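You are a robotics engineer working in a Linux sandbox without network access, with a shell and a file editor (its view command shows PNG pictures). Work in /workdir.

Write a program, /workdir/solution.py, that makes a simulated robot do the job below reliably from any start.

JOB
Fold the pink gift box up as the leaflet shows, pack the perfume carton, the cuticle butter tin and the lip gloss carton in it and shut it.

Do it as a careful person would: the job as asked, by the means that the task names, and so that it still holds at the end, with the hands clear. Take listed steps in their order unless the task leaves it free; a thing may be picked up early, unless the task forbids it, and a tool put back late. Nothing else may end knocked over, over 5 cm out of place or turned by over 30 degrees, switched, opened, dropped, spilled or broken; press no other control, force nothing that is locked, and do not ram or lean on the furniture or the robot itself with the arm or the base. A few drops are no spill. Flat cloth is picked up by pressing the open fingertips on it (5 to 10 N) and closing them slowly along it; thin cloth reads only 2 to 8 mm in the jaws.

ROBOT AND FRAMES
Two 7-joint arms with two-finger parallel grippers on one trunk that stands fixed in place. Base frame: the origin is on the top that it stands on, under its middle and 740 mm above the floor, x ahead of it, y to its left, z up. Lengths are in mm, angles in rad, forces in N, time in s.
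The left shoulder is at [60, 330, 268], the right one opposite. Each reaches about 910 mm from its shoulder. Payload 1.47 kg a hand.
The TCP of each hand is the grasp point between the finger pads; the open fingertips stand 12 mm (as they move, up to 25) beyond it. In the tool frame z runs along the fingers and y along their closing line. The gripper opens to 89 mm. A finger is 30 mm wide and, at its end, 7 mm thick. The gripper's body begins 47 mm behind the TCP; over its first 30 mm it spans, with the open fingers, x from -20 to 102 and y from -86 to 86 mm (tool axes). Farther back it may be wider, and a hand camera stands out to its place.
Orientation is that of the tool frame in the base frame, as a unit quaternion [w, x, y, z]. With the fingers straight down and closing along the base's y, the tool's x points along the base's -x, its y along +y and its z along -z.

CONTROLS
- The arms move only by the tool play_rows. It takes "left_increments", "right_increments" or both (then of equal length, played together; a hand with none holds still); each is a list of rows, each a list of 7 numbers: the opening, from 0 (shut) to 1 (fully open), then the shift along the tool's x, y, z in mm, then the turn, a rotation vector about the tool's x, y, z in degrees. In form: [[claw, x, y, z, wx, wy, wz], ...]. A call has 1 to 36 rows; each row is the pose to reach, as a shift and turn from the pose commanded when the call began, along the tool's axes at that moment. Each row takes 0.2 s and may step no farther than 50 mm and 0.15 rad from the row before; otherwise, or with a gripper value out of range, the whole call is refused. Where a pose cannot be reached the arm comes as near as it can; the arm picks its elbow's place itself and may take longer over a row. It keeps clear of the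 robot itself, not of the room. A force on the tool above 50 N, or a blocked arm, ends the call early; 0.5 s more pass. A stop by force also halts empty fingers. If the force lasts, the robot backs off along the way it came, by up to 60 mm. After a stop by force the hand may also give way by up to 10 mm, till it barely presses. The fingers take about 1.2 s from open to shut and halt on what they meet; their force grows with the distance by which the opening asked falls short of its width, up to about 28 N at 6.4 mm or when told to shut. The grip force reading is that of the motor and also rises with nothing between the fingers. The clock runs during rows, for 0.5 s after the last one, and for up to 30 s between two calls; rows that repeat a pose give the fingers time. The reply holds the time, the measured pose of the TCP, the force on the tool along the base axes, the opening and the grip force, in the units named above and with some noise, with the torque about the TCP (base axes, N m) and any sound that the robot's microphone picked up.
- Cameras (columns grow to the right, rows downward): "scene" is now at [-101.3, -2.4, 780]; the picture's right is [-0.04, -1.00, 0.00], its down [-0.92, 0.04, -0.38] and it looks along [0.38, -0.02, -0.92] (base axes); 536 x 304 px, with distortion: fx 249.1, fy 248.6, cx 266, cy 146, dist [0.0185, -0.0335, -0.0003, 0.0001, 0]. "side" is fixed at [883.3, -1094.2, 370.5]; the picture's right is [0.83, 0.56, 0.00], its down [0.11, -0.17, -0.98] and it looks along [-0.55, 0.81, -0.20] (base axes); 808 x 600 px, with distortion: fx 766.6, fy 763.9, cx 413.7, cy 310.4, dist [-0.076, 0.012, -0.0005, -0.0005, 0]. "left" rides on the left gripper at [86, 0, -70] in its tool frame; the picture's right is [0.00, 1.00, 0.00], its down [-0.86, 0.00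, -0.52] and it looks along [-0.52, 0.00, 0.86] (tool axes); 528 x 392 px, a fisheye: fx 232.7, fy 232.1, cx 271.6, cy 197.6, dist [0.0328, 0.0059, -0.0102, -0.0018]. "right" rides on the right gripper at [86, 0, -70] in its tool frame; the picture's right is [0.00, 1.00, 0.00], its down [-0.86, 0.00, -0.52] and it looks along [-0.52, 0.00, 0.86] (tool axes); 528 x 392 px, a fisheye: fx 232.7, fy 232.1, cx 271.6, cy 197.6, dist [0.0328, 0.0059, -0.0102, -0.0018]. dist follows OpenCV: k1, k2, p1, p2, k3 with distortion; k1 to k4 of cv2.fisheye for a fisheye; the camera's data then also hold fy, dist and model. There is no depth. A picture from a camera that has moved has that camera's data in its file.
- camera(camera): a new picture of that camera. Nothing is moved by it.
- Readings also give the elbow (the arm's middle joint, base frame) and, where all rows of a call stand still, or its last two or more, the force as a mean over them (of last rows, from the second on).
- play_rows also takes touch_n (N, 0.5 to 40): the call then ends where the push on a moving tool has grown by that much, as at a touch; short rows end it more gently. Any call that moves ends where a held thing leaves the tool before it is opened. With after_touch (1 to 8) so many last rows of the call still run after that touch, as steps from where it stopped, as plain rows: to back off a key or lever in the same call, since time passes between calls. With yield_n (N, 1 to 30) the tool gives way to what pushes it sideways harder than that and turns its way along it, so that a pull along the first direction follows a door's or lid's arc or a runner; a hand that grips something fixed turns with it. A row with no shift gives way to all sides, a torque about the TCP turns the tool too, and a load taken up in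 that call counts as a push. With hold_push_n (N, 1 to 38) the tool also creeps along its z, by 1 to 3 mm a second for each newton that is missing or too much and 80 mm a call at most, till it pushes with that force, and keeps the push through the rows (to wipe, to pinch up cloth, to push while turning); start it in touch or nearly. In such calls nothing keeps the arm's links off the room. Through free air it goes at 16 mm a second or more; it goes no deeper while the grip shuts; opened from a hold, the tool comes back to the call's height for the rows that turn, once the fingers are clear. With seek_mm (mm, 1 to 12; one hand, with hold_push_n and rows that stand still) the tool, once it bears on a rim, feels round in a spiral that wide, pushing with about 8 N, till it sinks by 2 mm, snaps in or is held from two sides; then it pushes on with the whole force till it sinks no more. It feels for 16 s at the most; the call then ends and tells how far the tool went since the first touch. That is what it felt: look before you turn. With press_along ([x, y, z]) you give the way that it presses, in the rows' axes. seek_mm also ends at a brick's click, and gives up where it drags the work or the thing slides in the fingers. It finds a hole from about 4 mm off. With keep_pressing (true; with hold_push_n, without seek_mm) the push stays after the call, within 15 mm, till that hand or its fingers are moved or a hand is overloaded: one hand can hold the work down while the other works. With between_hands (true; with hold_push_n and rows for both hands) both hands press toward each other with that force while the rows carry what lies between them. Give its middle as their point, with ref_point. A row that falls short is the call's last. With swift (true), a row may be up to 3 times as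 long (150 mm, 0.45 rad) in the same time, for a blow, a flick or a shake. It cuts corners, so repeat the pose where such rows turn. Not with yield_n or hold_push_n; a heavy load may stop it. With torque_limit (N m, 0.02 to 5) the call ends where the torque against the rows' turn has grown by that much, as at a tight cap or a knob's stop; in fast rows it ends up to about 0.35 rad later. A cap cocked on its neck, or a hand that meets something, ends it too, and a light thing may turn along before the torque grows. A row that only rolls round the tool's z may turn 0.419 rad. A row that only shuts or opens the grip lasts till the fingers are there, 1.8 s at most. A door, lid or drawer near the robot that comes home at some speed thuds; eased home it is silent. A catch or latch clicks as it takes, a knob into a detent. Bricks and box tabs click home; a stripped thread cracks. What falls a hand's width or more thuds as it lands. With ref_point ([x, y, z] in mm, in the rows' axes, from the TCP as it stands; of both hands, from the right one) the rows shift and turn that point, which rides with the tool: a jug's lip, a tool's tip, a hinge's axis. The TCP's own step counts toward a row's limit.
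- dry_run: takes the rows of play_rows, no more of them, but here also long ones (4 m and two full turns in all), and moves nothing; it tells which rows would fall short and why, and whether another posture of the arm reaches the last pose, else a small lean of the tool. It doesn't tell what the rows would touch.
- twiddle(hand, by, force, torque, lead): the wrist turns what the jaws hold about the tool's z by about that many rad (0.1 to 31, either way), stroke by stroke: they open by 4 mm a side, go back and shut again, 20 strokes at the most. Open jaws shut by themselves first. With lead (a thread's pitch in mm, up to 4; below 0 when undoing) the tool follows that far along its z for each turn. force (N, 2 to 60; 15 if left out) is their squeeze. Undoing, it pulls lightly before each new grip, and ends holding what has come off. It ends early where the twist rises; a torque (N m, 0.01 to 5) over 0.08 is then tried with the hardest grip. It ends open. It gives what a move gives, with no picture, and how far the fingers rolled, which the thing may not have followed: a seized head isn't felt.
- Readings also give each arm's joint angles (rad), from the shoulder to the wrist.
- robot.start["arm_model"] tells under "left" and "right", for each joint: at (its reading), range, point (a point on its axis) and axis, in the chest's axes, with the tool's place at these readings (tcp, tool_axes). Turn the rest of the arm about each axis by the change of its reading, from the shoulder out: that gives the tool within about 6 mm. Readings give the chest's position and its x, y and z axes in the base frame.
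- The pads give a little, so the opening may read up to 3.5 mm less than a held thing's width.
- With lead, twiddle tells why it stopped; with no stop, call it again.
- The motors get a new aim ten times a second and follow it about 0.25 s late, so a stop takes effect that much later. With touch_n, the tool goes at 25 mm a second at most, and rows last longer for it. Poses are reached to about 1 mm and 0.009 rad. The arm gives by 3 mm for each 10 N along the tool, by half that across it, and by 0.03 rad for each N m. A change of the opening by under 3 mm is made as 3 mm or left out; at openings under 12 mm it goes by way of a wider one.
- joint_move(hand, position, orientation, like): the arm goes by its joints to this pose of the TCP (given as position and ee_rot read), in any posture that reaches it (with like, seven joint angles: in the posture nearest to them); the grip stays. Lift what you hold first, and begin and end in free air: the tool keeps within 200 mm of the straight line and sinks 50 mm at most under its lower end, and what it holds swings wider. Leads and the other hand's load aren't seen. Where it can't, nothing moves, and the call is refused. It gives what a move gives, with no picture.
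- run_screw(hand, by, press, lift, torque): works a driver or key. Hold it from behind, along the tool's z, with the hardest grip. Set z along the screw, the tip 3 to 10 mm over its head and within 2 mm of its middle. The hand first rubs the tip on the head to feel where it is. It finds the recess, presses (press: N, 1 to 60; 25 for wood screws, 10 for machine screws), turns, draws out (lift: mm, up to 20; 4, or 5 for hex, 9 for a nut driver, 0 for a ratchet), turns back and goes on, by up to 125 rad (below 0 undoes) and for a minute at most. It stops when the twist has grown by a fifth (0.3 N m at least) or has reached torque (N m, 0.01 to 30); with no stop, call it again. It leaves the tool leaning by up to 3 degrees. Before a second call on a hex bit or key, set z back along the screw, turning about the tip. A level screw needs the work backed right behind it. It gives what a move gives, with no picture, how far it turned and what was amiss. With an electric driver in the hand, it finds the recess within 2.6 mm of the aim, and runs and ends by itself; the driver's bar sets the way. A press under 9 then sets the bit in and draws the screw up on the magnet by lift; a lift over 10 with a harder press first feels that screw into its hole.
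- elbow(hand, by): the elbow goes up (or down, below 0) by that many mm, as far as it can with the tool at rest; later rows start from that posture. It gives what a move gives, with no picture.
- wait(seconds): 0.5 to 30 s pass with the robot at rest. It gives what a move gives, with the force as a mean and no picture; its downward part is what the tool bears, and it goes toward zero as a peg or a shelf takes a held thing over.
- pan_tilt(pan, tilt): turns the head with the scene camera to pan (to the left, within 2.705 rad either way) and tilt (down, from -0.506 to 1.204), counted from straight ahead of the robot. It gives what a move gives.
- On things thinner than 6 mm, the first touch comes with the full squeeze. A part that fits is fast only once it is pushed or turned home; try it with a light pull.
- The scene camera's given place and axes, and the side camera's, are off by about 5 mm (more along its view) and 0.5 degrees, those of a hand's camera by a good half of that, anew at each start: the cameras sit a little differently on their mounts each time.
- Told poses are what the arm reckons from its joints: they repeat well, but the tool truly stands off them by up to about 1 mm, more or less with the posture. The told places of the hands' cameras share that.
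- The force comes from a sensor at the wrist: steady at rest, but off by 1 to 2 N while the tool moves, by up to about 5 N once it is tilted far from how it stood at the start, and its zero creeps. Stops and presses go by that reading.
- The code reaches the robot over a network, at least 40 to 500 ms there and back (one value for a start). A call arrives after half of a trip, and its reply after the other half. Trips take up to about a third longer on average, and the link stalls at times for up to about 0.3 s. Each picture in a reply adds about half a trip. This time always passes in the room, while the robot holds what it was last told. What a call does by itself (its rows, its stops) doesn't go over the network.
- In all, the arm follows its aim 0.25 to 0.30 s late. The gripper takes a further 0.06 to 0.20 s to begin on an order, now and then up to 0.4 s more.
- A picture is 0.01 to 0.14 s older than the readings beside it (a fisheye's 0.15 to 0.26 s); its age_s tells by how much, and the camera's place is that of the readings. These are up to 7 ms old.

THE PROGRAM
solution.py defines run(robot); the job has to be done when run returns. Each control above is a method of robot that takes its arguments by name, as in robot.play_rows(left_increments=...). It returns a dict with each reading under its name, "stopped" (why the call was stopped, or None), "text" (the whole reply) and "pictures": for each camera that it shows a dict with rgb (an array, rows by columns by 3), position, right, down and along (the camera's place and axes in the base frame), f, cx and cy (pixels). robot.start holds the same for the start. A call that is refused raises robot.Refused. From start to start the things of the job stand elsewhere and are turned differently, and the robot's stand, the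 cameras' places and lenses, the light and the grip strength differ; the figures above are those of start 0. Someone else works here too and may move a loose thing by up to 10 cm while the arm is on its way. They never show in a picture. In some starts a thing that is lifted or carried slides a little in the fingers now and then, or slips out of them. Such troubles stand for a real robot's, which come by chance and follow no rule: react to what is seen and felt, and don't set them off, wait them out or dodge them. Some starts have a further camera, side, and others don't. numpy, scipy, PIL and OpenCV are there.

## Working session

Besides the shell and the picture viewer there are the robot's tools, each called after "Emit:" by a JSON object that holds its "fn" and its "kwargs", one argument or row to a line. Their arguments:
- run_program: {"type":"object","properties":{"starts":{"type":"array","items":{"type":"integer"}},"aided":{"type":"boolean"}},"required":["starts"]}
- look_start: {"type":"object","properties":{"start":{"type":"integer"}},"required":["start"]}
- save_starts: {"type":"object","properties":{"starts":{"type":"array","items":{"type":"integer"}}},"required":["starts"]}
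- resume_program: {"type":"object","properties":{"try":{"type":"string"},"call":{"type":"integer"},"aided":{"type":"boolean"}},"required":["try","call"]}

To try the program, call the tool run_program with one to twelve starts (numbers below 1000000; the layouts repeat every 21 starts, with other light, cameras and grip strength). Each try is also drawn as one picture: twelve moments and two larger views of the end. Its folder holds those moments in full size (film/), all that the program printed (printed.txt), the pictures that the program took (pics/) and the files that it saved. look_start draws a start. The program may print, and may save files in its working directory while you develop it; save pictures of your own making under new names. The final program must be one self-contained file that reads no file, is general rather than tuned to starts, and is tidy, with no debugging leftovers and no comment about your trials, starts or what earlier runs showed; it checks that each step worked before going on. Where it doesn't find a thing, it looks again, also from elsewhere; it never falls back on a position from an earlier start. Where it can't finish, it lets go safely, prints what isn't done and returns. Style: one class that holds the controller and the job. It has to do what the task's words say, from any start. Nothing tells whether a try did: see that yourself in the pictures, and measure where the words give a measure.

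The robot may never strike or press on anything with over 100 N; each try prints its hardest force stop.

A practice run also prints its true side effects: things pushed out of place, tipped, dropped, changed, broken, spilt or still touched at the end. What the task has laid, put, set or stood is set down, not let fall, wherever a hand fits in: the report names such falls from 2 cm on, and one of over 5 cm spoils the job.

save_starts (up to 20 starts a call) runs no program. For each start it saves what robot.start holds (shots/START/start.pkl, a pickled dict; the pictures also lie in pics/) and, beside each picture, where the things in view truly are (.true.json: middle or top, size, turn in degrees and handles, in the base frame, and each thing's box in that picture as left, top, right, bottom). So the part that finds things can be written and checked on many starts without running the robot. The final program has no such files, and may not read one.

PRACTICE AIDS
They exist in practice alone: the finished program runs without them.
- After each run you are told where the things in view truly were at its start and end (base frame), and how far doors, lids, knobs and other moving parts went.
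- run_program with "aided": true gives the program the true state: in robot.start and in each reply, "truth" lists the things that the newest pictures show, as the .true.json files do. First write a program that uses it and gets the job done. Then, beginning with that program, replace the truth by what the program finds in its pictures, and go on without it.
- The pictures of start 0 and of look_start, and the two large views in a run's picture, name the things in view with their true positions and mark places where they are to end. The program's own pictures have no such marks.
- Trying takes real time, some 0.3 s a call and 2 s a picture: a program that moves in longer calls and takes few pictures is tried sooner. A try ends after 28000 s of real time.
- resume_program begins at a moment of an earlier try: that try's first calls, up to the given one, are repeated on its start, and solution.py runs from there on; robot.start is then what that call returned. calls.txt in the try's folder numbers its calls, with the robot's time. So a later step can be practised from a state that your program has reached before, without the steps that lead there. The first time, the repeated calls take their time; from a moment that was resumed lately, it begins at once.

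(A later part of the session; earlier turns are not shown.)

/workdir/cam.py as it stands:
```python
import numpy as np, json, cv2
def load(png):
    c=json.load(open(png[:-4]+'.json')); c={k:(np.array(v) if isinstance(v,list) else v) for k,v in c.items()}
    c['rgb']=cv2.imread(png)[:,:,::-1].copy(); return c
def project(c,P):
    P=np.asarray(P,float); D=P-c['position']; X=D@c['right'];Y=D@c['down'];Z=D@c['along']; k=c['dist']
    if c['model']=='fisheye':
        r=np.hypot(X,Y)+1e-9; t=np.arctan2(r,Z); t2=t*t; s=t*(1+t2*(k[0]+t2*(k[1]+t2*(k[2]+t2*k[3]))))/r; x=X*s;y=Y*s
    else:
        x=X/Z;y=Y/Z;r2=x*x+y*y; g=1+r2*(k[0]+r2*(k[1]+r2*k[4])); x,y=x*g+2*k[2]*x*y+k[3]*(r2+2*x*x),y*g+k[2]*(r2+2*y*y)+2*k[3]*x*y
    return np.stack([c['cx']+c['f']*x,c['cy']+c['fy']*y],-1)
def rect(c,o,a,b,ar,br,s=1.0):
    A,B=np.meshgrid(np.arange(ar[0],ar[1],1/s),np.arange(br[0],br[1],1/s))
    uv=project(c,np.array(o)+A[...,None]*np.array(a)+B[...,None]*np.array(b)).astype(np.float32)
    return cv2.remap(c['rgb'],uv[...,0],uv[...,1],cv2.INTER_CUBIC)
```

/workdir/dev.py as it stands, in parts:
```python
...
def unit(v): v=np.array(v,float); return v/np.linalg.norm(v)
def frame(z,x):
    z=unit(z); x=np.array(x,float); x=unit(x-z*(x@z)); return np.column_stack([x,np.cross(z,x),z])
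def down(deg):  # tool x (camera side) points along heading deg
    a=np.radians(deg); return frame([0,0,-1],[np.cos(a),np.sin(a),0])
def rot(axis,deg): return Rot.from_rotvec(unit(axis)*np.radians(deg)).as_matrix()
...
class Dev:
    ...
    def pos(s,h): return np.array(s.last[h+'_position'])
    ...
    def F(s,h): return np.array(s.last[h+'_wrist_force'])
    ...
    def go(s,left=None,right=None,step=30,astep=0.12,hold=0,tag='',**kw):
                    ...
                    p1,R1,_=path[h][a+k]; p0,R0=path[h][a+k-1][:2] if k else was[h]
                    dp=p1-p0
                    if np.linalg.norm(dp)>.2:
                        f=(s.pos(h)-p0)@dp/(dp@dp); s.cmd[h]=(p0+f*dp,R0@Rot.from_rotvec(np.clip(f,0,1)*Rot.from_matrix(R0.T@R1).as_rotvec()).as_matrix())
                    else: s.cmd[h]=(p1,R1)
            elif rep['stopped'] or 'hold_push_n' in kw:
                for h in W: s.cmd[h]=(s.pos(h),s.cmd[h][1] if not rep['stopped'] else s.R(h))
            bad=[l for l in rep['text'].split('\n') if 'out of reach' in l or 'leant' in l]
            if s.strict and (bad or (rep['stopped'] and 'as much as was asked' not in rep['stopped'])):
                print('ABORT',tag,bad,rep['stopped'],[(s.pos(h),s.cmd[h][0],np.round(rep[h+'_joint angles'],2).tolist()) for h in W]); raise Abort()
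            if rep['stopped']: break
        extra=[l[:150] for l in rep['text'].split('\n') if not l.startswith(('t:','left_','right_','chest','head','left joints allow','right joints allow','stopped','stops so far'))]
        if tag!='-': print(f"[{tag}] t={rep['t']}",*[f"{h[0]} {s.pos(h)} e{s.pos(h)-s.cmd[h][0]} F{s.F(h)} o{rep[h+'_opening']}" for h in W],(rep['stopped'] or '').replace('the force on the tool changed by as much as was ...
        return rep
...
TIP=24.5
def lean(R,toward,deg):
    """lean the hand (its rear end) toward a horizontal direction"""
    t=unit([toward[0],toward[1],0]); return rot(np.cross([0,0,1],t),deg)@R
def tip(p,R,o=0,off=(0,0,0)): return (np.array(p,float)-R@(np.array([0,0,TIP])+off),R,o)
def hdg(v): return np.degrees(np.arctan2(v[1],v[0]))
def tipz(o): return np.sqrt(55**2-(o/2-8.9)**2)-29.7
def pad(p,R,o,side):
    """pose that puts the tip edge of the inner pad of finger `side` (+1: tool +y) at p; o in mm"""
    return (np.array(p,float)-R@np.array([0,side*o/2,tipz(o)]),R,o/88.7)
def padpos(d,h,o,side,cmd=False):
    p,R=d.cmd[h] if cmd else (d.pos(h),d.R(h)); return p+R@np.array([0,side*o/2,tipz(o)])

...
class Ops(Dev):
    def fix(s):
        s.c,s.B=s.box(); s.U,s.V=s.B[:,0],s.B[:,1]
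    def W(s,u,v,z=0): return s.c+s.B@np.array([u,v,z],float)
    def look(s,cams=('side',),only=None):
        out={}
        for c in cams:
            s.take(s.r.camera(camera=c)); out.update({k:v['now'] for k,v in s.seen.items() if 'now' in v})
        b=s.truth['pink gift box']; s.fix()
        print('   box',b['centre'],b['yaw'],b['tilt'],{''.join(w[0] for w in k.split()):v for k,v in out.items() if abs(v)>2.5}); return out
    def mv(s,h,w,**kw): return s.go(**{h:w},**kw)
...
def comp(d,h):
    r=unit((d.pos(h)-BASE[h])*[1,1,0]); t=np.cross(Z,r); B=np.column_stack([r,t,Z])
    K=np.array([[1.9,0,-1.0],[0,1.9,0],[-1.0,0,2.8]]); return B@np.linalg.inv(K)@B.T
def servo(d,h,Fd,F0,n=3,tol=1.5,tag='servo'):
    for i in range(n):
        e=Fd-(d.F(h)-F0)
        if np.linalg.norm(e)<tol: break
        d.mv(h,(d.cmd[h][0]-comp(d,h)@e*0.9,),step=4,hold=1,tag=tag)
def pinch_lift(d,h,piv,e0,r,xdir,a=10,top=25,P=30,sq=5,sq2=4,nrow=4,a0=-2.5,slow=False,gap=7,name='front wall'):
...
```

```bash
cd /workdir; head -32 runs/017_start1/printed.txt | cut -c1-170
```

```text
   box [188.0, -153.0, 2.0] 104.0 0 {}
[touch] t=10.2 r [ 276.1 -167.    17.4] e[-0.1  0.1  0. ] F[-0.1 -0.2 -0.2] o79.9 stopped in row 9 (right hand): touch; the commanded pose now 
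[servo] t=12.4 r [ 276.3 -166.8   14.5] e[5.2 4.1 9. ] F[ 0.3  1.3 20.3] o85.3  
[servo] t=14.2 r [ 276.5 -166.7   13.2] e[ 6.8  4.7 11.3] F[ 1.2  2.1 26.4] o87.2  
[servo] t=15.4 r [ 276.4 -166.7   13. ] e[ 6.6  3.9 12. ] F[ 2.  -0.9 27.2] o87.5  
z0 3.5 off [ -6.4  -3.5 -16.4] M [-0.12, -0.27, 0.03]
[close] t=17.5 r [ 279.1 -166.1   19.1] e[ 9.1  4.5 14.2] F[ 6.  -3.  31.9] o72.4  
  grip 18.9 M [-0.31, 0.15, 0.08]
[roll] t=18.9 r [ 276.6 -166.    19.1] e[ 8.5  5.  11.1] F[ 9.4 -3.3 24.7] o74.8  
     now 2.5 grip 23.8
ABORT roll [] stopped in row 1 (right hand): the held thing left the tool; the commanded pose is now the measured one [(array([ 270.5, -168. ,   17.2]), array([ 264.9, -1
```

```bash
cd /workdir; python - <<'E'
s=open('dev.py').read()
s=s.replace("""(rep['stopped'] and 'as much as was asked' not in rep['stopped'])""","""(rep['stopped'] and 'as much as was asked' not in rep['stopped'] and 'held thing' not in rep['stopped'])""")
s=s.replace("""o{rep[h+'_opening']}" for h in W]""","""o{rep[h+'_opening']} g{rep[h+'_gripper_force']}" for h in W]""")
s=s.replace("""'touch')[:60]""","""'touch')[10:45]""")
open('dev.py','w').write(s)
E
cat > solution.py <<'E'
import sys,os,pickle; sys.path.insert(0,'/workdir')
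from dev import *
@guard
def run(robot):
    d=Ops(robot); d.fix()
    d.mv('right',[([400,-300,300],down(90),1)],tag='-')
    d.look()
    for kw in (dict(P=22,a=6,sq=9,sq2=4,top=25,nrow=4,a0=-2),dict(P=22,a=6,sq=12,sq2=4,top=25,nrow=6,a0=-2,slow=True)):
        if pinch_lift(d,'right',d.W(-35,-54),-d.V,63,d.U,**kw)>8: break
E
```

```text
(no output)
```

Emit:
{"fn": "run_program", "kwargs": {
  "starts": [1],
  "aided": true
}}

```text
start 1: the program ran to its end; ended at 43 s after 27 calls; force stops 0; side effects: none; picture: runs/018_start1/film.png
truly, at the start (base frame, mm): pink gift box middle [188.0, -153.0, 2.0], turned 104.0 degrees; perfume carton middle [236.0, 231.0, 13.0], turned -160.0 degrees; pink gift box inside top [184.0, -154.0, 3.0], turned 104.0 degrees; cuticle butter tin middle [208.0, 306.0, 13.0], turned -160.0 degrees; lip gloss carton middle [261.0, 166.0, 13.0], turned -160.0 degrees; pink gift box front wall middle [270.0, -132.0, 2.0], turned to 0.0 degrees (shut 90.0, open 0.0); present tray middle [233.0, 241.0, 5.0], turned -160.0 degrees; pink gift box right front ear middle [241.0, -22.0, 2.0], turned to -0.0 degrees (shut 90.0, open 0.0); pink gift box left front ear middle [297.0, -242.0, 2.0], turned to -0.0 degrees (shut 90.0, open 0.0); pink gift box right outer wall middle [157.0, -31.0, 2.0], turned to -0.0 degrees (shut 90.0, open 0.0); pink gift box right wall top middle [148.0, 2.0, 2.0], turned to 0.0 degrees (shut 90.0, open 0.0); pink gift box right inner wall middle [140.0, 36.0, 2.0], turned to 0.0 degrees (shut 90.0, open 0.0); pink gift box left outer wall middle [218.0, -274.0, 2.0], turned to -0.0 degrees (shut 90.0, open 0.0); pink gift box left wall top middle [227.0, -308.0, 2.0],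 turned to 0.0 degrees (shut 90.0, open 0.0); pink gift box back wall middle [105.0, -174.0, 2.0], turned to -0.0 degrees (shut 90.0, open 0.0)
truly, at the end (base frame, mm): pink gift box middle [188.0, -156.0, 2.0], turned 105.0 degrees; perfume carton middle [236.0, 231.0, 13.0], turned -160.0 degrees; pink gift box inside top [184.0, -157.0, 3.0], turned 105.0 degrees; cuticle butter tin middle [208.0, 306.0, 13.0], turned -160.0 degrees; lip gloss carton middle [261.0, 166.0, 13.0], turned -160.0 degrees; pink gift box front wall middle [271.0, -135.0, 2.0], turned to 0.1 degrees (shut 90.0, open 0.0); pink gift box left front ear middle [299.0, -245.0, 2.0], turned to 0.5 degrees (shut 90.0, open 0.0); pink gift box left outer wall middle [220.0, -277.0, 2.0], turned to 0.0 degrees (shut 90.0, open 0.0); pink gift box back wall middle [106.0, -178.0, 2.0], turned to -0.0 degrees (shut 90.0, open 0.0); pink gift box left wall top middle [229.0, -311.0, 2.0], turned to -0.0 degrees (shut 90.0, open 0.0); pink gift box left back ear middle [136.0, -288.0, 2.0], turned to 0.5 degrees (shut 90.0, open 0.0); pink gift box right front ear middle [241.0, -25.0, 2.0], turned to 0.3 degrees (shut 90.0, open 0.0); pink gift box left inner wall middle [238.0, -344.0, 2.0], turned to -0.0 degrees (shut 90.0, open 0.0); pink gift box right outer wall middle [156.0, -35.0, 2.0], turned to 0.1 degrees (shut 90.0, open 0.0); pink gift box right back ear middle [78.0, -68.0, 2.0], turned to 0.2 degrees (shut 90.0, open 0.0); pink gift box right wall top middle [148.0, -2.0, 2.0], turned to -0.1 degrees (shut 90.0, open 0.0)
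truly, parts that move: pink gift box front wall turns from 90 (shut) to 0 (open) degrees: 0 at the start, 0 to 7.5 on the way, 0.1 at the end; pink gift box right front ear turns from 90 (shut) to 0 (open) degrees: -0 at the start, -0 to 0.3 on the way, 0.3 at the end; pink gift box left front ear turns from 90 (shut) to 0 (open) degrees: -0 at the start, -0 to 0.5 on the way, 0.5 at the end; pink gift box right outer wall turns from 90 (shut) to 0 (open) degrees: -0 at the start, -0 to 0.8 on the way, 0.1 at the end; pink gift box right wall top turns from 90 (shut) to 0 (open) degrees: 0 at the start, -0.1 to 0 on the way, -0.1 at the end; pink gift box right inner wall turns from 90 (shut) to 0 (open) degrees: 0 at the start, 0 to 0 on the way, 0 at the end; pink gift box left outer wall turns from 90 (shut) to 0 (open) degrees: -0 at the start, -0 to 0.2 on the way, 0 at the end; pink gift box left wall top turns from 90 (shut) to 0 (open) degrees: 0 at the start, 0 to 0 on the way, -0 at the end
   box [188.0, -153.0, 2.0] 104.0 0 {}
[touch] t=10.3 r [ 278.1 -166.7   18.4] e[ 0.1 -0.1  0. ] F[0.3 0.4 0.5] o75.9 g0.1  row 9 (right hand): touch; the com 
[servo] t=12.4 r [ 277.7 -166.7   16.8] e[3.  2.3 6.7] F[-0.5  1.  16.1] o79.1 g8.2  
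[servo] t=13.7 r [ 277.5 -166.7   16.4] e[4.  2.5 8.4] F[ 0.1 -0.6 19.5] o80.5 g9.5  
[servo] t=14.9 r [ 277.3 -166.9   16.2] e[4.1 2.8 9.2] F[ 0.1 -0.5 20.9] o80.7 g10.8  
z0 2.8 off [ -4.8  -3.1 -11.4] M [-0.21, -0.05, 0.02]
[close] t=16.4 r [ 278.4 -166.7   20.7] e[5.  2.9 9.3] F[ 3.4 -1.3 20.6] o66.7 g16.0  
  grip 16.0 M [-0.27, 0.32, 0.0]
[roll] t=18.8 r [ 266.4 -171.    20.5] e[0.1 0.4 0.2] F[0.  0.2 1.8] o59.1 g0.7  row 3 (right hand): the held thing 
     now 0.1 grip 0.7
   box [187.0, -154.0, 2.0] 105.0 0 {}
   box [187.0, -154.0, 2.0] 105.0 0 {}
[touch] t=26.0 r [ 277.3 -165.8   19.1] e[0.  0.2 0. ] F[-0.3 -0.1  0.6] o75.9 g0.8  row 8 (right hand): touch; the com 
[servo] t=27.6 r [ 277.9 -165.5   17.1] e[4.2 3.1 6.2] F[ 1.4 -1.2 15.2] o78.8 g6.9  
[servo] t=28.8 r [ 278.1 -165.4   16.5] e[4.6 4.4 7.8] F[-0.4  1.1 20.1] o80.5 g9.9  
[servo] t=29.9 r [ 278.  -165.5   16.3] e[4.8 3.8 7.9] F[ 0.   0.3 21.3] o80.7 g10.7  
z0 3.5 off [ -4.   -3.2 -10.7] M [-0.12, 0.04, 0.01]
[close] t=31.3 r [ 279.7 -165.1   21.7] e[6.3 4.1 8.3] F[ 4.2  1.  18.2] o62.4 g13.1  
  grip 13.1 M [-0.19, -0.03, -0.04]
[roll] t=32.8 r [ 277.8 -165.2   24.3] e[6.4 4.6 8.3] F[ 6.8  1.9 15.1] o59.1 g12.0  
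     now 3.3 grip 12.0
[roll] t=34.3 r [ 275.3 -165.7   27.2] e[6.1 4.6 8.5] F[ 6.   1.2 17.2] o58.9 g12.7  
     now 7.5 grip 12.7
[roll] t=35.6 r [ 267.  -170.8   21.4] e[0.1 0.2 0.1] F[-0.1 -0.5  2.1] o56.7 g0.5  row 1 (right hand): the held thing 
     now 0.1 grip 0.5
[roll] t=37.1 r [ 264.5 -170.9   23.4] e[ 0.   0.7 -0.1] F[-0.7 -0.4  2.5] o55.1 g0.6  
     now 0.1 grip 0.6
[roll] t=38.2 r [ 261.4 -172.6   26.5] e[-0.5 -0.3  1.1] F[-1.4  0.2  2.6] o55.1 g0.8  
     now 0.1 grip 0.8
[roll] t=39.2 r [ 258.9 -172.9   28. ] e[-0.3  0.1  0.8] F[-0.6 -0.1  1.5] o54.8 g0.2  
     now 0.1 grip 0.2
   box [188.0, -156.0, 2.0] 105.0 0 {}
   box [188.0, -156.0, 2.0] 105.0 0 {}
```

```bash
cd /workdir; cat >> dev.py <<'E'
def pinch_lift(d,h,piv,e0,r,xdir,a=12,top=25,P=30,N=12,push=5,nrow=4,slow=False,name='front wall',extra=0):
    R0=frame(-Z,xdir); side=1 if R0[:,1]@e0>0 else -1; ax=np.cross(e0,Z)
    Rr=lambda al: rot(ax,al)@R0
    o=r+a; E=piv+e0*r
    d.mv(h,[pad(E+e0*5+Z*70,Rr(-4.5),o,side),pad(E+e0*5+Z*5,Rr(-4.5),o,side)],hold=2,tag='-'); F0=d.F(h)
    d.mv(h,pad(E+e0*5-Z*5,Rr(-4.5),o,side),touch_n=2,step=1,tag='-')
    z0=padpos(d,h,o,side,True)[2]; E=E+Z*z0
    d.mv(h,[pad(E-e0*2-Z*.4,Rr(-4.5),o,side),pad(E-e0*2-Z*.4,Rr(-2.0),o,side)],step=3,tag='slide')
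    pin=padpos(d,h,o,-side,True); oc=o-0.45*P/2.35
    off=-comp(d,h)@(Z*P*.9)
    p,R,_=pad(pin+off,Rr(-2),o,-side)
    d.mv(h,(p,R,oc/88.7),step=4,hold=2,tag='press')
    servo(d,h,Z*P,F0,n=1)
    oc-=N/2.35; Fd=Z*P+e0*push
    d.mv(h,(d.cmd[h][0]-comp(d,h)@(Fd-d.F(h)+F0),None,oc/88.7),hold=2,tag='close'); print('   M',d.last[h+'_moment'])
    off=d.cmd[h][0]-pad(pin,Rr(-2),o,-side)[0]
    w=[]
    for k in range(1,nrow+1):
        al=-2+(top+2)*k/nrow; R=Rr(al)
        p,R,_=pad(pin+off+Z*7*max(0,np.sin(np.radians(al))),R,o,-side); w.append((p,R,(oc-(extra if k>nrow/2 else 0))/88.7))
    if slow:
        for x in w:
            rep=d.mv(h,x,step=50,astep=.149,tag='roll'); print('     now',d.seen[name]['now'])
            if rep['stopped']: break
    else: d.mv(h,w,step=50,astep=.149,tag='roll'); print('     now',d.seen[name]['now'])
    p=d.pos(h)+Z*1
    d.mv(h,[(p,None,1),(p,None,1),(p-d.cmd[h][1][:,2]*70,)],tag='-')
    return d.look()[name]
E
cat > solution.py <<'E'
import sys,os,pickle; sys.path.insert(0,'/workdir')
from dev import *
@guard
def run(robot):
    d=Ops(robot); d.fix()
    d.mv('right',[([400,-300,300],down(90),1)],tag='-')
    d.look()
    for kw in (dict(slow=True,nrow=7),dict(N=15,P=33,push=8)):
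        if pinch_lift(d,'right',d.W(-35,-54),-d.V,63,d.U,**kw)>8: break
E
```

```text
(no output)
```

Emit:
{"fn": "run_program", "kwargs": {
  "starts": [1],
  "aided": true
}}

```text
start 1: the program ran to its end; ended at 37 s after 22 calls; force stops 0; side effects: gift is still touched; picture: runs/019_start1/film.png
truly, at the start (base frame, mm): pink gift box middle [188.0, -153.0, 2.0], turned 104.0 degrees; perfume carton middle [236.0, 231.0, 13.0], turned -160.0 degrees; pink gift box inside top [184.0, -154.0, 3.0], turned 104.0 degrees; cuticle butter tin middle [208.0, 306.0, 13.0], turned -160.0 degrees; lip gloss carton middle [261.0, 166.0, 13.0], turned -160.0 degrees; pink gift box front wall middle [270.0, -132.0, 2.0], turned to 0.0 degrees (shut 90.0, open 0.0); present tray middle [233.0, 241.0, 5.0], turned -160.0 degrees; pink gift box right front ear middle [241.0, -22.0, 2.0], turned to -0.0 degrees (shut 90.0, open 0.0); pink gift box left front ear middle [297.0, -242.0, 2.0], turned to -0.0 degrees (shut 90.0, open 0.0); pink gift box right outer wall middle [157.0, -31.0, 2.0], turned to -0.0 degrees (shut 90.0, open 0.0); pink gift box right wall top middle [148.0, 2.0, 2.0], turned to 0.0 degrees (shut 90.0, open 0.0); pink gift box right inner wall middle [140.0, 36.0, 2.0], turned to 0.0 degrees (shut 90.0, open 0.0); pink gift box left outer wall middle [218.0, -274.0, 2.0], turned to -0.0 degrees (shut 90.0, open 0.0); pink gift box left wall top middle [227.0, -308.0, 2.0], turned to 0.0 degrees (shut 90.0, open 0.0); pink gift box back wall middle [105.0, -174.0, 2.0], turned to -0.0 degrees (shut 90.0, open 0.0)
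truly, at the end (base frame, mm): pink gift box middle [161.0, -164.0, 2.0], turned 103.0 degrees; perfume carton middle [236.0, 231.0, 13.0], turned -160.0 degrees; pink gift box inside top [157.0, -165.0, 3.0], turned 103.0 degrees; cuticle butter tin middle [208.0, 306.0, 13.0], turned -160.0 degrees; lip gloss carton middle [261.0, 166.0, 13.0], turned -160.0 degrees; pink gift box front wall middle [244.0, -145.0, 2.0], turned to 0.1 degrees (shut 90.0, open 0.0); pink gift box left front ear middle [268.0, -256.0, 2.0], turned to 0.3 degrees (shut 90.0, open 0.0); pink gift box left outer wall middle [189.0, -286.0, 2.0], turned to 0.2 degrees (shut 90.0, open 0.0); pink gift box left wall top middle [196.0, -320.0, 2.0], turned to -0.2 degrees (shut 90.0, open 0.0); pink gift box right front ear middle [218.0, -35.0, 2.0], turned to 0.6 degrees (shut 90.0, open 0.0); pink gift box back wall middle [78.0, -183.0, 2.0], turned to -0.0 degrees (shut 90.0, open 0.0); pink gift box right outer wall middle [134.0, -42.0, 2.0], turned to 0.2 degrees (shut 90.0, open 0.0); pink gift box left back ear middle [104.0, -294.0, 2.0], turned to 0.5 degrees (shut 90.0, open 0.0); pink gift box left inner wall middle [204.0, -353.0, 2.0], turned to -0.2 degrees (shut 90.0, open 0.0); pink gift box right wall top middle [126.0, -8.0, 2.0], turned to -0.2 degrees (shut 90.0, open 0.0); pink gift box right back ear middle [54.0, -72.0, 2.0], turned to 0.3 degrees (shut 90.0, open 0.0)
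truly, parts that move: pink gift box front wall turns from 90 (shut) to 0 (open) degrees: 0 at the start, 0 to 6.4 on the way, 0.1 at the end; pink gift box right front ear turns from 90 (shut) to 0 (open) degrees: -0 at the start, -0 to 0.6 on the way, 0.6 at the end; pink gift box left front ear turns from 90 (shut) to 0 (open) degrees: -0 at the start, -0 to 0.3 on the way, 0.3 at the end; pink gift box right outer wall turns from 90 (shut) to 0 (open) degrees: -0 at the start, -0 to 0.2 on the way, 0.2 at the end; pink gift box right wall top turns from 90 (shut) to 0 (open) degrees: 0 at the start, -0.2 to 0 on the way, -0.2 at the end; pink gift box right inner wall turns from 90 (shut) to 0 (open) degrees: 0 at the start, 0 to 0 on the way, 0 at the end; pink gift box left outer wall turns from 90 (shut) to 0 (open) degrees: -0 at the start, -0 to 0.2 on the way, 0.2 at the end; pink gift box left wall top turns from 90 (shut) to 0 (open) degrees: 0 at the start, -0.2 to 0 on the way, -0.2 at the end
   box [188.0, -153.0, 2.0] 104.0 0 {}
[slide] t=11.4 r [ 271.9 -168.2   19. ] e[-0.4 -0.1  0.5] F[ 1.1  0.1 -0.7] o75.3 g1.0  
[press] t=13.4 r [ 273.  -167.7   19. ] e[ 5.7  4.2 12.4] F[-0.4 -1.3 29.8] o72.9 g14.8  
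[close] t=14.8 r [ 272.9 -167.8   19.2] e[ 9.   5.8 14. ] F[ 6.1  0.  31.1] o72.4 g23.8  
   M [-0.34, 0.66, 0.03]
[roll] t=15.8 r [ 271.8 -168.2   21.2] e[ 9.   5.7 13.2] F[ 9.6 -4.  29.5] o72.4 g24.3  
     now 3.6
[roll] t=16.8 r [ 269.  -168.6   20.5] e[7.5 5.6 9.6] F[ 7.6 -3.3 24.3] o77.2 g23.8  
     now 6.4
[roll] t=17.8 r [ 261.9 -172.9   15.4] e[1.9 1.6 1.7] F[2.4 1.3 3. ] o65.9 g3.6  
     now 0.0
[roll] t=18.9 r [ 258.5 -174.5   16.5] e[0.1 0.4 0.1] F[ 0.9 -0.1  1.3] o64.5 g0.0  row 1 (right hand): the held thing 
     now 0.0
   box [172.0, -159.0, 2.0] 104.0 0 {}
[slide] t=27.3 r [ 256.6 -173.5   18.6] e[0.3 0.6 0.2] F[ 0.8  0.  -0.6] o75.6 g0.1  
[press] t=29.8 r [ 258.9 -172.7   18.9] e[ 8.   5.6 13.6] F[-3.1 -0.9 43.1] o72.9 g20.2  
[servo] t=31.6 r [ 257.9 -172.9   18.9] e[ 7.   4.6 10.1] F[-0.3 -1.6 32.3] o73.2 g15.2  
[close] t=32.9 r [ 257.9 -173.    19.3] e[12.2  7.  12.6] F[11.9  3.5 27.4] o72.1 g22.5  
   M [-0.44, 0.38, 0.14]
[roll] t=34.7 r [ 237.4 -181.7   22.6] e[0.3 0.5 0.4] F[-0.2 -0.1  2.3] o64.5 g0.5  row 4 (right hand): the held thing 
     now 0.1
ABORT - ['right hand out of reach, approached as far as the arm can: row 3 (row 3: joint 4 at its end (1 is at the shoulder); short by 17.0 mm and 0.0 rad)'] None [(array([ 235.6, -181.1,   30. ]), array([ 213.9, -187.6,   89.3]), [0.87, -0.41, -0.47, 3.16, -1.56, 0.23, 0.1])]
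```

```bash
cd /workdir
cat > solution.py <<'E'
import sys,os,pickle; sys.path.insert(0,'/workdir')
from dev import *
@guard
def run(robot):
    d=Ops(robot); d.fix()
    d.mv('right',[([400,-300,300],down(90),1),([380,-380,250],down(10),0)],tag='-')
    d.mv('left',[([350,100,300],down(-140),1),([300,0,200],down(-60),1)],tag='-')
    for uv in ((60,-70),(60,130)):
        d.mv('left',(d.W(uv[0],uv[1]-40*(uv[1]>0),130),down(hdg(-d.V)-20)),hold=2,tag='-'); d.look(('left',))
    d.look()
    for kw in (dict(slow=True,nrow=7),dict(nrow=6)):
        if pinch_lift(d,'left',d.W(90,-78),d.U,48,-d.V,a=14,P=18,N=8,push=2,top=36,name='right front ear',**kw)>8: break
E
```

```text
(no output)
```

Emit:
{"fn": "run_program", "kwargs": {
  "starts": [1],
  "aided": true
}}

```text
start 1: the program ran to its end; ended at 53 s after 28 calls; force stops 0; side effects: none; picture: runs/020_start1/film.png
truly, at the start (base frame, mm): pink gift box middle [188.0, -153.0, 2.0], turned 104.0 degrees; perfume carton middle [236.0, 231.0, 13.0], turned -160.0 degrees; pink gift box inside top [184.0, -154.0, 3.0], turned 104.0 degrees; cuticle butter tin middle [208.0, 306.0, 13.0], turned -160.0 degrees; lip gloss carton middle [261.0, 166.0, 13.0], turned -160.0 degrees; pink gift box front wall middle [270.0, -132.0, 2.0], turned to 0.0 degrees (shut 90.0, open 0.0); present tray middle [233.0, 241.0, 5.0], turned -160.0 degrees; pink gift box right front ear middle [241.0, -22.0, 2.0], turned to -0.0 degrees (shut 90.0, open 0.0); pink gift box left front ear middle [297.0, -242.0, 2.0], turned to -0.0 degrees (shut 90.0, open 0.0); pink gift box right outer wall middle [157.0, -31.0, 2.0], turned to -0.0 degrees (shut 90.0, open 0.0); pink gift box right wall top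 middle [148.0, 2.0, 2.0], turned to 0.0 degrees (shut 90.0, open 0.0); pink gift box right inner wall middle [140.0, 36.0, 2.0], turned to 0.0 degrees (shut 90.0, open 0.0); pink gift box left outer wall middle [218.0, -274.0, 2.0], turned to -0.0 degrees (shut 90.0, open 0.0); pink gift box left wall top middle [227.0, -308.0, 2.0], turned to 0.0 degrees (shut 90.0, open 0.0); pink gift box back wall middle [105.0, -174.0, 2.0], turned to -0.0 degrees (shut 90.0, open 0.0)
truly, at the end (base frame, mm): pink gift box middle [187.0, -164.0, 2.0], turned 102.0 degrees; perfume carton middle [236.0, 231.0, 13.0], turned -160.0 degrees; pink gift box inside top [183.0, -165.0, 3.0], turned 102.0 degrees; cuticle butter tin middle [208.0, 306.0, 13.0], turned -160.0 degrees; lip gloss carton middle [261.0, 166.0, 13.0], turned -160.0 degrees; pink gift box right front ear middle [246.0, -36.0, 7.0], turned to 13.2 degrees (shut 90.0, open 0.0); pink gift box front wall middle [271.0, -146.0, 2.0], turned to 0.0 degrees (shut 90.0, open 0.0); pink gift box right outer wall middle [161.0, -42.0, 2.0], turned to 0.0 degrees (shut 90.0, open 0.0); pink gift box right wall top middle [154.0, -8.0, 2.0], turned to -0.0 degrees (shut 90.0, open 0.0); pink gift box right inner wall middle [147.0, 26.0, 2.0], turned to -0.0 degrees (shut 90.0, open 0.0); pink gift box right back ear middle [81.0, -71.0, 2.0], turned to 0.0 degrees (shut 90.0, open 0.0); pink gift box back wall middle [104.0, -182.0, 2.0], turned to -0.0 degrees (shut 90.0, open 0.0); pink gift box left front ear middle [294.0, -258.0, 2.0], turned to 0.2 degrees (shut 90.0, open 0.0); pink gift box left outer wall middle [214.0, -286.0, 2.0], turned to 0.0 degrees (shut 90.0, open 0.0); pink gift box left wall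 top middle [221.0, -320.0, 2.0], turned to 0.0 degrees (shut 90.0, open 0.0); pink gift box left back ear middle [129.0, -293.0, 2.0], turned to 0.0 degrees (shut 90.0, open 0.0)
truly, parts that move: pink gift box front wall turns from 90 (shut) to 0 (open) degrees: 0 at the start, 0 to 0 on the way, 0 at the end; pink gift box right front ear turns from 90 (shut) to 0 (open) degrees: -0 at the start, -0 to 18.7 on the way, 13.2 at the end; pink gift box left front ear turns from 90 (shut) to 0 (open) degrees: -0 at the start, -0 to 0.2 on the way, 0.2 at the end; pink gift box right outer wall turns from 90 (shut) to 0 (open) degrees: -0 at the start, -0 to -0 on the way, 0 at the end; pink gift box right wall top turns from 90 (shut) to 0 (open) degrees: 0 at the start, 0 to 0 on the way, -0 at the end; pink gift box right inner wall turns from 90 (shut) to 0 (open) degrees: 0 at the start, 0 to 0 on the way, -0 at the end; pink gift box left outer wall turns from 90 (shut) to 0 (open) degrees: -0 at the start, -0 to 0.1 on the way, 0 at the end; pink gift box left wall top turns from 90 (shut) to 0 (open) degrees: 0 at the start, 0 to 0 on the way, 0 at the end
   box [188.0, -153.0, 2.0] 104.0 0 {}
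   box [188.0, -153.0, 2.0] 104.0 0 {}
   box [188.0, -153.0, 2.0] 104.0 0 {}
[slide] t=23.4 l [238.3 -31.8  22.2] e[ 0.2 -0.3  0.4] F[0.9 0.1 1.9] o62.1 g1.0  
[press] t=25.7 l [237.9 -31.3  22.3] e[ 1.5 -3.1  7.6] F[-0.9  3.8 23.5] o60.5 g8.3  
[servo] t=27.4 l [237.7 -30.9  22.5] e[ 1.3 -3.9  6.4] F[-0.1  0.5 17.9] o59.9 g5.4  
[close] t=29.0 l [237.5 -29.9  22.7] e[ 0.8 -2.1  6.4] F[-3.2  4.5 21. ] o57.2 g9.9  
   M [-0.02, 0.1, 0.01]
[roll] t=30.2 l [238.  -31.5  25.2] e[ 0.8 -1.8  5.5] F[-2.   2.2 16.3] o57.2 g9.5  
     now 5.7
[roll] t=31.6 l [238.4 -34.1  28.7] e[ 0.7 -2.2  5.7] F[ 0.2  0.4 11.6] o56.4 g6.5  
     now 12.5
[roll] t=33.2 l [239.3 -36.7  30.8] e[ 1.  -2.3  4.6] F[-0.5  0.1 11.4] o56.4 g5.6  
     now 18.7
[roll] t=35.1 l [239.1 -38.1  31.1] e[-0.3  0.4  0.4] F[0.5 0.6 2.3] o55.6 g0.0  row 1 (left hand): the held thing  
     now 4.7
   box [187.0, -156.0, 2.0] 104.0 0 {'rfe': 4.7}
[slide] t=43.6 l [237.  -33.7  22.5] e[-0.1  0.8  0.8] F[-0.4  0.2  1.6] o62.4 g0.2  
[press] t=45.4 l [236.9 -33.5  22.4] e[ 1.4 -2.3  7.8] F[-1.6  3.3 20.8] o60.5 g7.9  
[servo] t=46.5 l [236.9 -33.4  22.5] e[ 2.1 -3.7  7.6] F[ 0.9  0.8 16.8] o60.5 g7.0  
[close] t=48.5 l [236.6 -32.4  22.8] e[ 1.  -2.3  8.1] F[-2.2  4.7 22.1] o58.1 g9.9  
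   M [0.01, 0.17, 0.0]
[roll] t=50.7 l [240.1 -47.5  35.4] e[0.  0.8 1.3] F[0.1 0.8 2.5] o55.6 g0.0  row 6 (left hand): the held thing  
     now 13.2
   box [187.0, -164.0, 2.0] 102.0 0 {'rfe': 13.2}
```

```bash
cd /workdir; ls runs/020_start1/pics | grep left.png; cat > /tmp/r.py <<'E'
import sys; sys.path.insert(0,'/workdir')
from cam import *; import glob
a=np.radians(104);U=np.array([np.cos(a),np.sin(a),0]);V=np.array([-np.sin(a),np.cos(a),0])
ims=[]
for f in sorted(glob.glob('runs/020_start1/pics/*left.png'))[1:3]:
    c=load(f); im=rect(c,[188,-153,3],U,V,(-20,240),(-130,290),2.2).copy()
    for u in range(0,240,50): cv2.line(im,(int((u+20)*2.2),0),(int((u+20)*2.2),8),(255,255,0),1); cv2.putText(im,str(u),(int((u+20)*2.2),20),0,.4,(255,255,0))
    for v in range(-100,290,50): cv2.line(im,(0,int((v+130)*2.2)),(8,int((v+130)*2.2)),(255,255,0),1); cv2.putText(im,str(v),(10,int((v+130)*2.2)),0,.4,(255,255,0))
    ims.append(im)
cv2.imwrite('v/a.png',np.hstack(ims)[:,:,::-1])
E
python /tmp/r.py
```

```text
000_left.png
006_left.png
008_left.png
```

View /workdir/v/a.png

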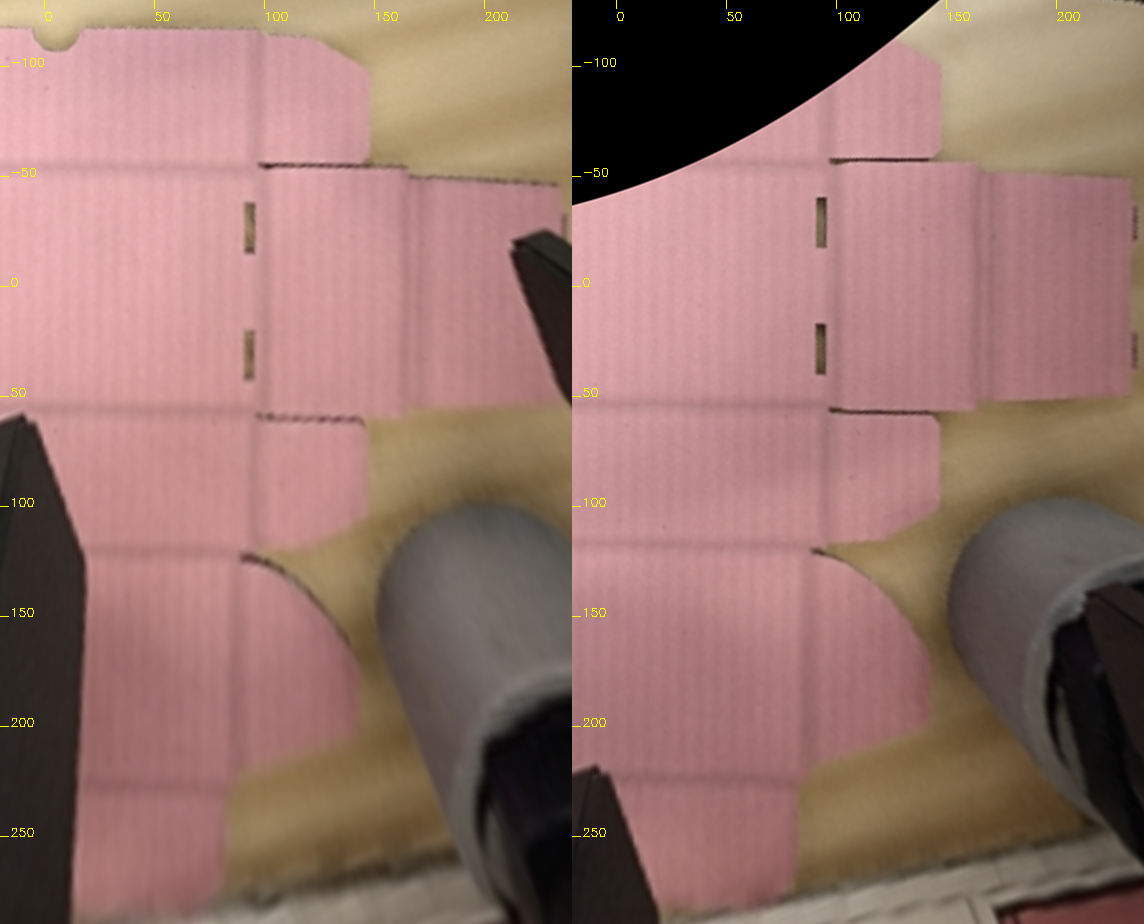

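```bash
cd /workdir
cat >> dev.py <<'E'
def hold2(d,h,p,R,o=0,n=25):
    off=(0,0,tipz(o*88.7)-TIP)
    d.mv(h,[tip(p+Z*90,R,o,off),tip(p+Z*8,R,o,off)],hold=2,tag='-'); F0=d.F(h)
    d.mv(h,tip(p-Z*8,R,o,off),touch_n=3,step=2,tag='-')
    servo(d,h,Z*n,F0,n=2,tol=2.5,tag='hold')
def flick(d,h,piv,e0,r,top,N=12,inw=2,nrow=3,half=15,slow=False,name='front wall',R=None):
    R=down(hdg(e0)) if R is None else R
    P=lambda rr,z: piv+e0*(rr+half)+Z*(z+TIP)
    d.mv(h,[(P(r+6,60),R,0),(P(r+6,5),R,0)],hold=2,tag='-'); F0=d.F(h)
    d.mv(h,(P(r+6,-5),),touch_n=2,step=1,tag='-'); z0=d.cmd[h][0][2]-TIP
    C=comp(d,h); off=-C@(e0*(N+1)+Z*3)
    d.mv(h,[(P(r,z0-.5),),(P(r,z0)+off,)],step=5,hold=1,tag='load')
    servo(d,h,e0*(N+1)+Z*3,F0,n=1,tol=2.5,tag='load2')
    p0=d.cmd[h][0]+C@(Z*3)
    th=np.radians(np.linspace(0,top,nrow+1)[1:])
    w=[(p0+e0*((r-inw*t/th[-1])*np.cos(t)-r)+Z*(r-inw*t/th[-1])*np.sin(t)+C@(e0*N)-C@((e0*np.cos(t)+Z*np.sin(t))*N),) for t in th]
    if slow:
        for x in w: d.mv(h,x,step=50,tag='arc'); print('     now',d.seen[name]['now'])
    else: d.mv(h,w,step=50,tag='arc'); print('     now',d.seen[name]['now'])
E
cat > solution.py <<'E'
import sys,os,pickle; sys.path.insert(0,'/workdir')
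from dev import *
@guard
def run(robot):
    d=Ops(robot); d.fix()
    d.mv('right',[([420,-300,300],down(90),0),([400,-330,250],down(-10),0)],tag='-')
    d.mv('left',[([350,100,300],down(-170),0)],tag='-')
    d.look()
    R=lean(down(hdg(d.V)),d.V,15)
    hold2(d,'left',d.W(-22,10,6),R,0,36)
    d.look()
    for kw in (dict(top=36,N=14,nrow=9,slow=True),dict(top=40,N=15,nrow=3)):
        flick(d,'right',d.W(-22,-54),-d.V,63,**kw)
        d.mv('right',[(d.cmd['right'][0]-d.V*35,),(d.cmd['right'][0]-d.V*35+Z*60,)],tag='-')
        a=d.look()
        if a['front wall']>8: break
E
```

```text
(no output)
```

Emit:
{"fn": "run_program", "kwargs": {
  "starts": [9],
  "aided": true
}}

```text
start 9: the program ran to its end; ended at 46 s after 30 calls; force stops 0; side effects: gift is still touched; picture: runs/021_start9/film.png
truly, at the start (base frame, mm): pink gift box middle [184.0, -114.0, 2.0], turned 56.0 degrees; perfume carton middle [505.0, 158.0, 13.0], turned -65.0 degrees; pink gift box inside top [181.0, -111.0, 3.0], turned 56.0 degrees; cuticle butter tin middle [432.0, 125.0, 13.0], turned -65.0 degrees; lip gloss carton middle [569.0, 187.0, 13.0], turned -65.0 degrees; pink gift box right front ear middle [318.0, -66.0, 2.0], turned to -0.0 degrees (shut 90.0, open 0.0); present tray middle [496.0, 154.0, 5.0], turned -65.0 degrees; pink gift box front wall middle [255.0, -161.0, 2.0], turned to 0.0 degrees (shut 90.0, open 0.0); pink gift box right outer wall middle [254.0, -10.0, 2.0], turned to -0.0 degrees (shut 90.0, open 0.0); pink gift box right wall top middle [273.0, 19.0, 2.0], turned to 0.0 degrees (shut 90.0, open 0.0); pink gift box right inner wall middle [292.0, 48.0, 2.0], turned to 0.0 degrees (shut 90.0, open 0.0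); pink gift box left front ear middle [191.0, -255.0, 2.0], turned to -0.0 degrees (shut 90.0, open 0.0); pink gift box right back ear middle [178.0, 28.0, 2.0], turned to 0.0 degrees (shut 90.0, open 0.0); pink gift box back wall middle [113.0, -66.0, 2.0], turned to -0.0 degrees (shut 90.0, open 0.0); pink gift box left outer wall middle [115.0, -218.0, 2.0], turned to -0.0 degrees (shut 90.0, open 0.0)
truly, at the end (base frame, mm): pink gift box middle [157.0, -98.0, 2.0], turned 55.0 degrees; perfume carton middle [505.0, 158.0, 13.0], turned -65.0 degrees; cuticle butter tin middle [432.0, 125.0, 13.0], turned -65.0 degrees; lip gloss carton middle [569.0, 187.0, 13.0], turned -65.0 degrees; pink gift box front wall middle [226.0, -147.0, 2.0], turned to 0.0 degrees (shut 90.0, open 0.0); pink gift box back wall middle [86.0, -49.0, 2.0], turned to -0.0 degrees (shut 90.0, open 0.0); pink gift box left outer wall middle [85.0, -201.0, 2.0], turned to 0.0 degrees (shut 90.0, open 0.0); pink gift box left front ear middle [160.0, -240.0, 2.0], turned to 0.0 degrees (shut 90.0, open 0.0); pink gift box left back ear middle [22.0, -143.0, 2.0], turned to 0.0 degrees (shut 90.0, open 0.0); pink gift box left wall top middle [65.0, -229.0, 2.0], turned to 0.0 degrees (shut 90.0, open 0.0); pink gift box right outer wall middle [228.0, 4.0, 2.0], turned to 0.0 degrees (shut 90.0, open 0.0); pink gift box right front ear middle [291.0, -54.0, 2.0], turned to 0.0 degrees (shut 90.0, open 0.0); pink gift box right back ear middle [153.0, 43.0, 2.0], turned to 0.0 degrees (shut 90.0, open 0.0); pink gift box left inner wall middle [45.0, -257.0, 2.0], turned to 0.0 degrees (shut 90.0, open 0.0); pink gift box right wall top middle [248.0, 32.0, 2.0], turned to 0.0 degrees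 (shut 90.0, open 0.0); pink gift box lid middle [18.0, -1.0, 2.0], turned to 0.0 degrees (shut 90.0, open 0.0)
truly, parts that move: pink gift box right front ear turns from 90 (shut) to 0 (open) degrees: -0 at the start, -0 to -0 on the way, 0 at the end; pink gift box front wall turns from 90 (shut) to 0 (open) degrees: 0 at the start, 0 to 1.8 on the way, 0 at the end; pink gift box right outer wall turns from 90 (shut) to 0 (open) degrees: -0 at the start, -0 to -0 on the way, 0 at the end; pink gift box right wall top turns from 90 (shut) to 0 (open) degrees: 0 at the start, 0 to 0 on the way, 0 at the end; pink gift box right inner wall turns from 90 (shut) to 0 (open) degrees: 0 at the start, 0 to 0 on the way, 0 at the end; pink gift box left front ear turns from 90 (shut) to 0 (open) degrees: -0 at the start, -0 to -0 on the way, 0 at the end; pink gift box right back ear turns from 90 (shut) to 0 (open) degrees: 0 at the start, 0 to 0 on the way, 0 at the end; pink gift box back wall turns from 90 (shut) to 0 (open) degrees: -0 at the start, -0 to -0 on the way, -0 at the end
   box [184.0, -114.0, 2.0] 56.0 0 {}
[hold] t=16.4 l [ 158.2 -122.3   30.5] e[ 1.6 -6.5 13.6] F[ 1.7  0.6 26.4] o0.0 g21.9  
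[hold] t=17.7 l [ 158.1 -122.5   30.2] e[ 1.2 -8.9 17.1] F[ 0.7  1.  34.8] o0.0 g22.0  
   box [184.0, -114.0, 2.0] 56.0 0 {}
[load] t=25.0 r [ 275.2 -201.7   24.5] e[2.  0.7 2.7] F[ 4.4 -4.3  5.7] o0.0 g21.8  
[load2] t=26.3 r [ 272.1 -199.8   24.5] e[2.5 0.6 2.5] F[ 4.7 -3.6  6. ] o0.0 g22.0  
[arc] t=27.2 r [ 269.2 -199.7   27. ] e[-0.5  0.3 -0.2] F[ 1.6 -1.1 -0.6] o0.0 g20.6  
     now 1.8
[arc] t=28.1 r [ 267.8 -199.8   31. ] e[-1.2 -0.  -0.1] F[-0.2  0.2 -0.2] o0.0 g20.4  
     now 1.0
[arc] t=29.0 r [ 267.2 -198.8   34.6] e[-0.8  0.6 -0.4] F[ 0.   0.  -0.1] o0.0 g20.7  
     now 1.0
[arc] t=29.9 r [ 265.8 -198.9   38.3] e[-1.1 -0.1 -0.5] F[-0.1  0.1  0. ] o0.0 g19.9  
     now 1.0
[arc] t=30.8 r [ 264.9 -197.8   41.8] e[-0.7  0.3 -0.6] F[ 0.   0.1 -0.1] o0.0 g20.3  
     now 1.0
[arc] t=31.7 r [ 263.6 -197.2   46.1] e[-0.5  0.1  0.1] F[ 0.   0.3 -0.2] o0.0 g20.3  
     now 1.0
[arc] t=32.6 r [ 261.1 -196.5   48.8] e[-1.3 -0.1 -0.6] F[-0.2  0.   0. ] o0.0 g20.7  
     now 1.0
[arc] t=33.5 r [ 259.7 -194.9   52.6] e[-0.8  0.4 -0.1] F[-0.2  0.2  0.1] o0.0 g20.2  
     now 1.0
[arc] t=34.4 r [ 257.5 -194.4   55.8] e[-1.  -0.3 -0. ] F[0.1 0.3 0.1] o0.0 g20.6  
     now 1.0
   box [172.0, -106.0, 2.0] 56.0 0 {}
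[load] t=41.8 r [ 262.1 -193.2   24.5] e[1.2 0.9 2.9] F[ 3.6 -2.9  6.9] o0.0 g20.1  
[load2] t=43.1 r [ 257.7 -190.4   24.2] e[1.1 0.8 2. ] F[ 3.7 -2.5  4.4] o0.0 g22.6  
[arc] t=44.4 r [ 241.9 -183.8   58.5] e[-1.6  0.  -0.3] F[-0.3  0.2  0.1] o0.0 g20.1  
     now 0.0
   box [157.0, -98.0, 2.0] 55.0 0 {}
```

```bash
cd /workdir
cat >> dev.py <<'E'
def hold2(d,h,p,R,o=0,n=25):
    off=(0,0,tipz(o*88.7)-TIP)
    d.mv(h,[tip(p+Z*90,R,o,off),tip(p+Z*8,R,o,off)],hold=2,tag='-'); F0=d.F(h)
    d.mv(h,tip(p-Z*8,R,o,off),touch_n=3,step=2,tag='-')
    a=unit(-comp(d,h)@Z)
    d.mv(h,(d.cmd[h][0],),hold=10,hold_push_n=float(n*-a[2]),keep_pressing=True,press_along=[float(x) for x in R.T@a],tag='hold')
E
sed -i "s/        a=d.look()/        a=d.look(); print('holder',d.pos('left'),d.F('left'))/" solution.py
```

```text
(no output)
```

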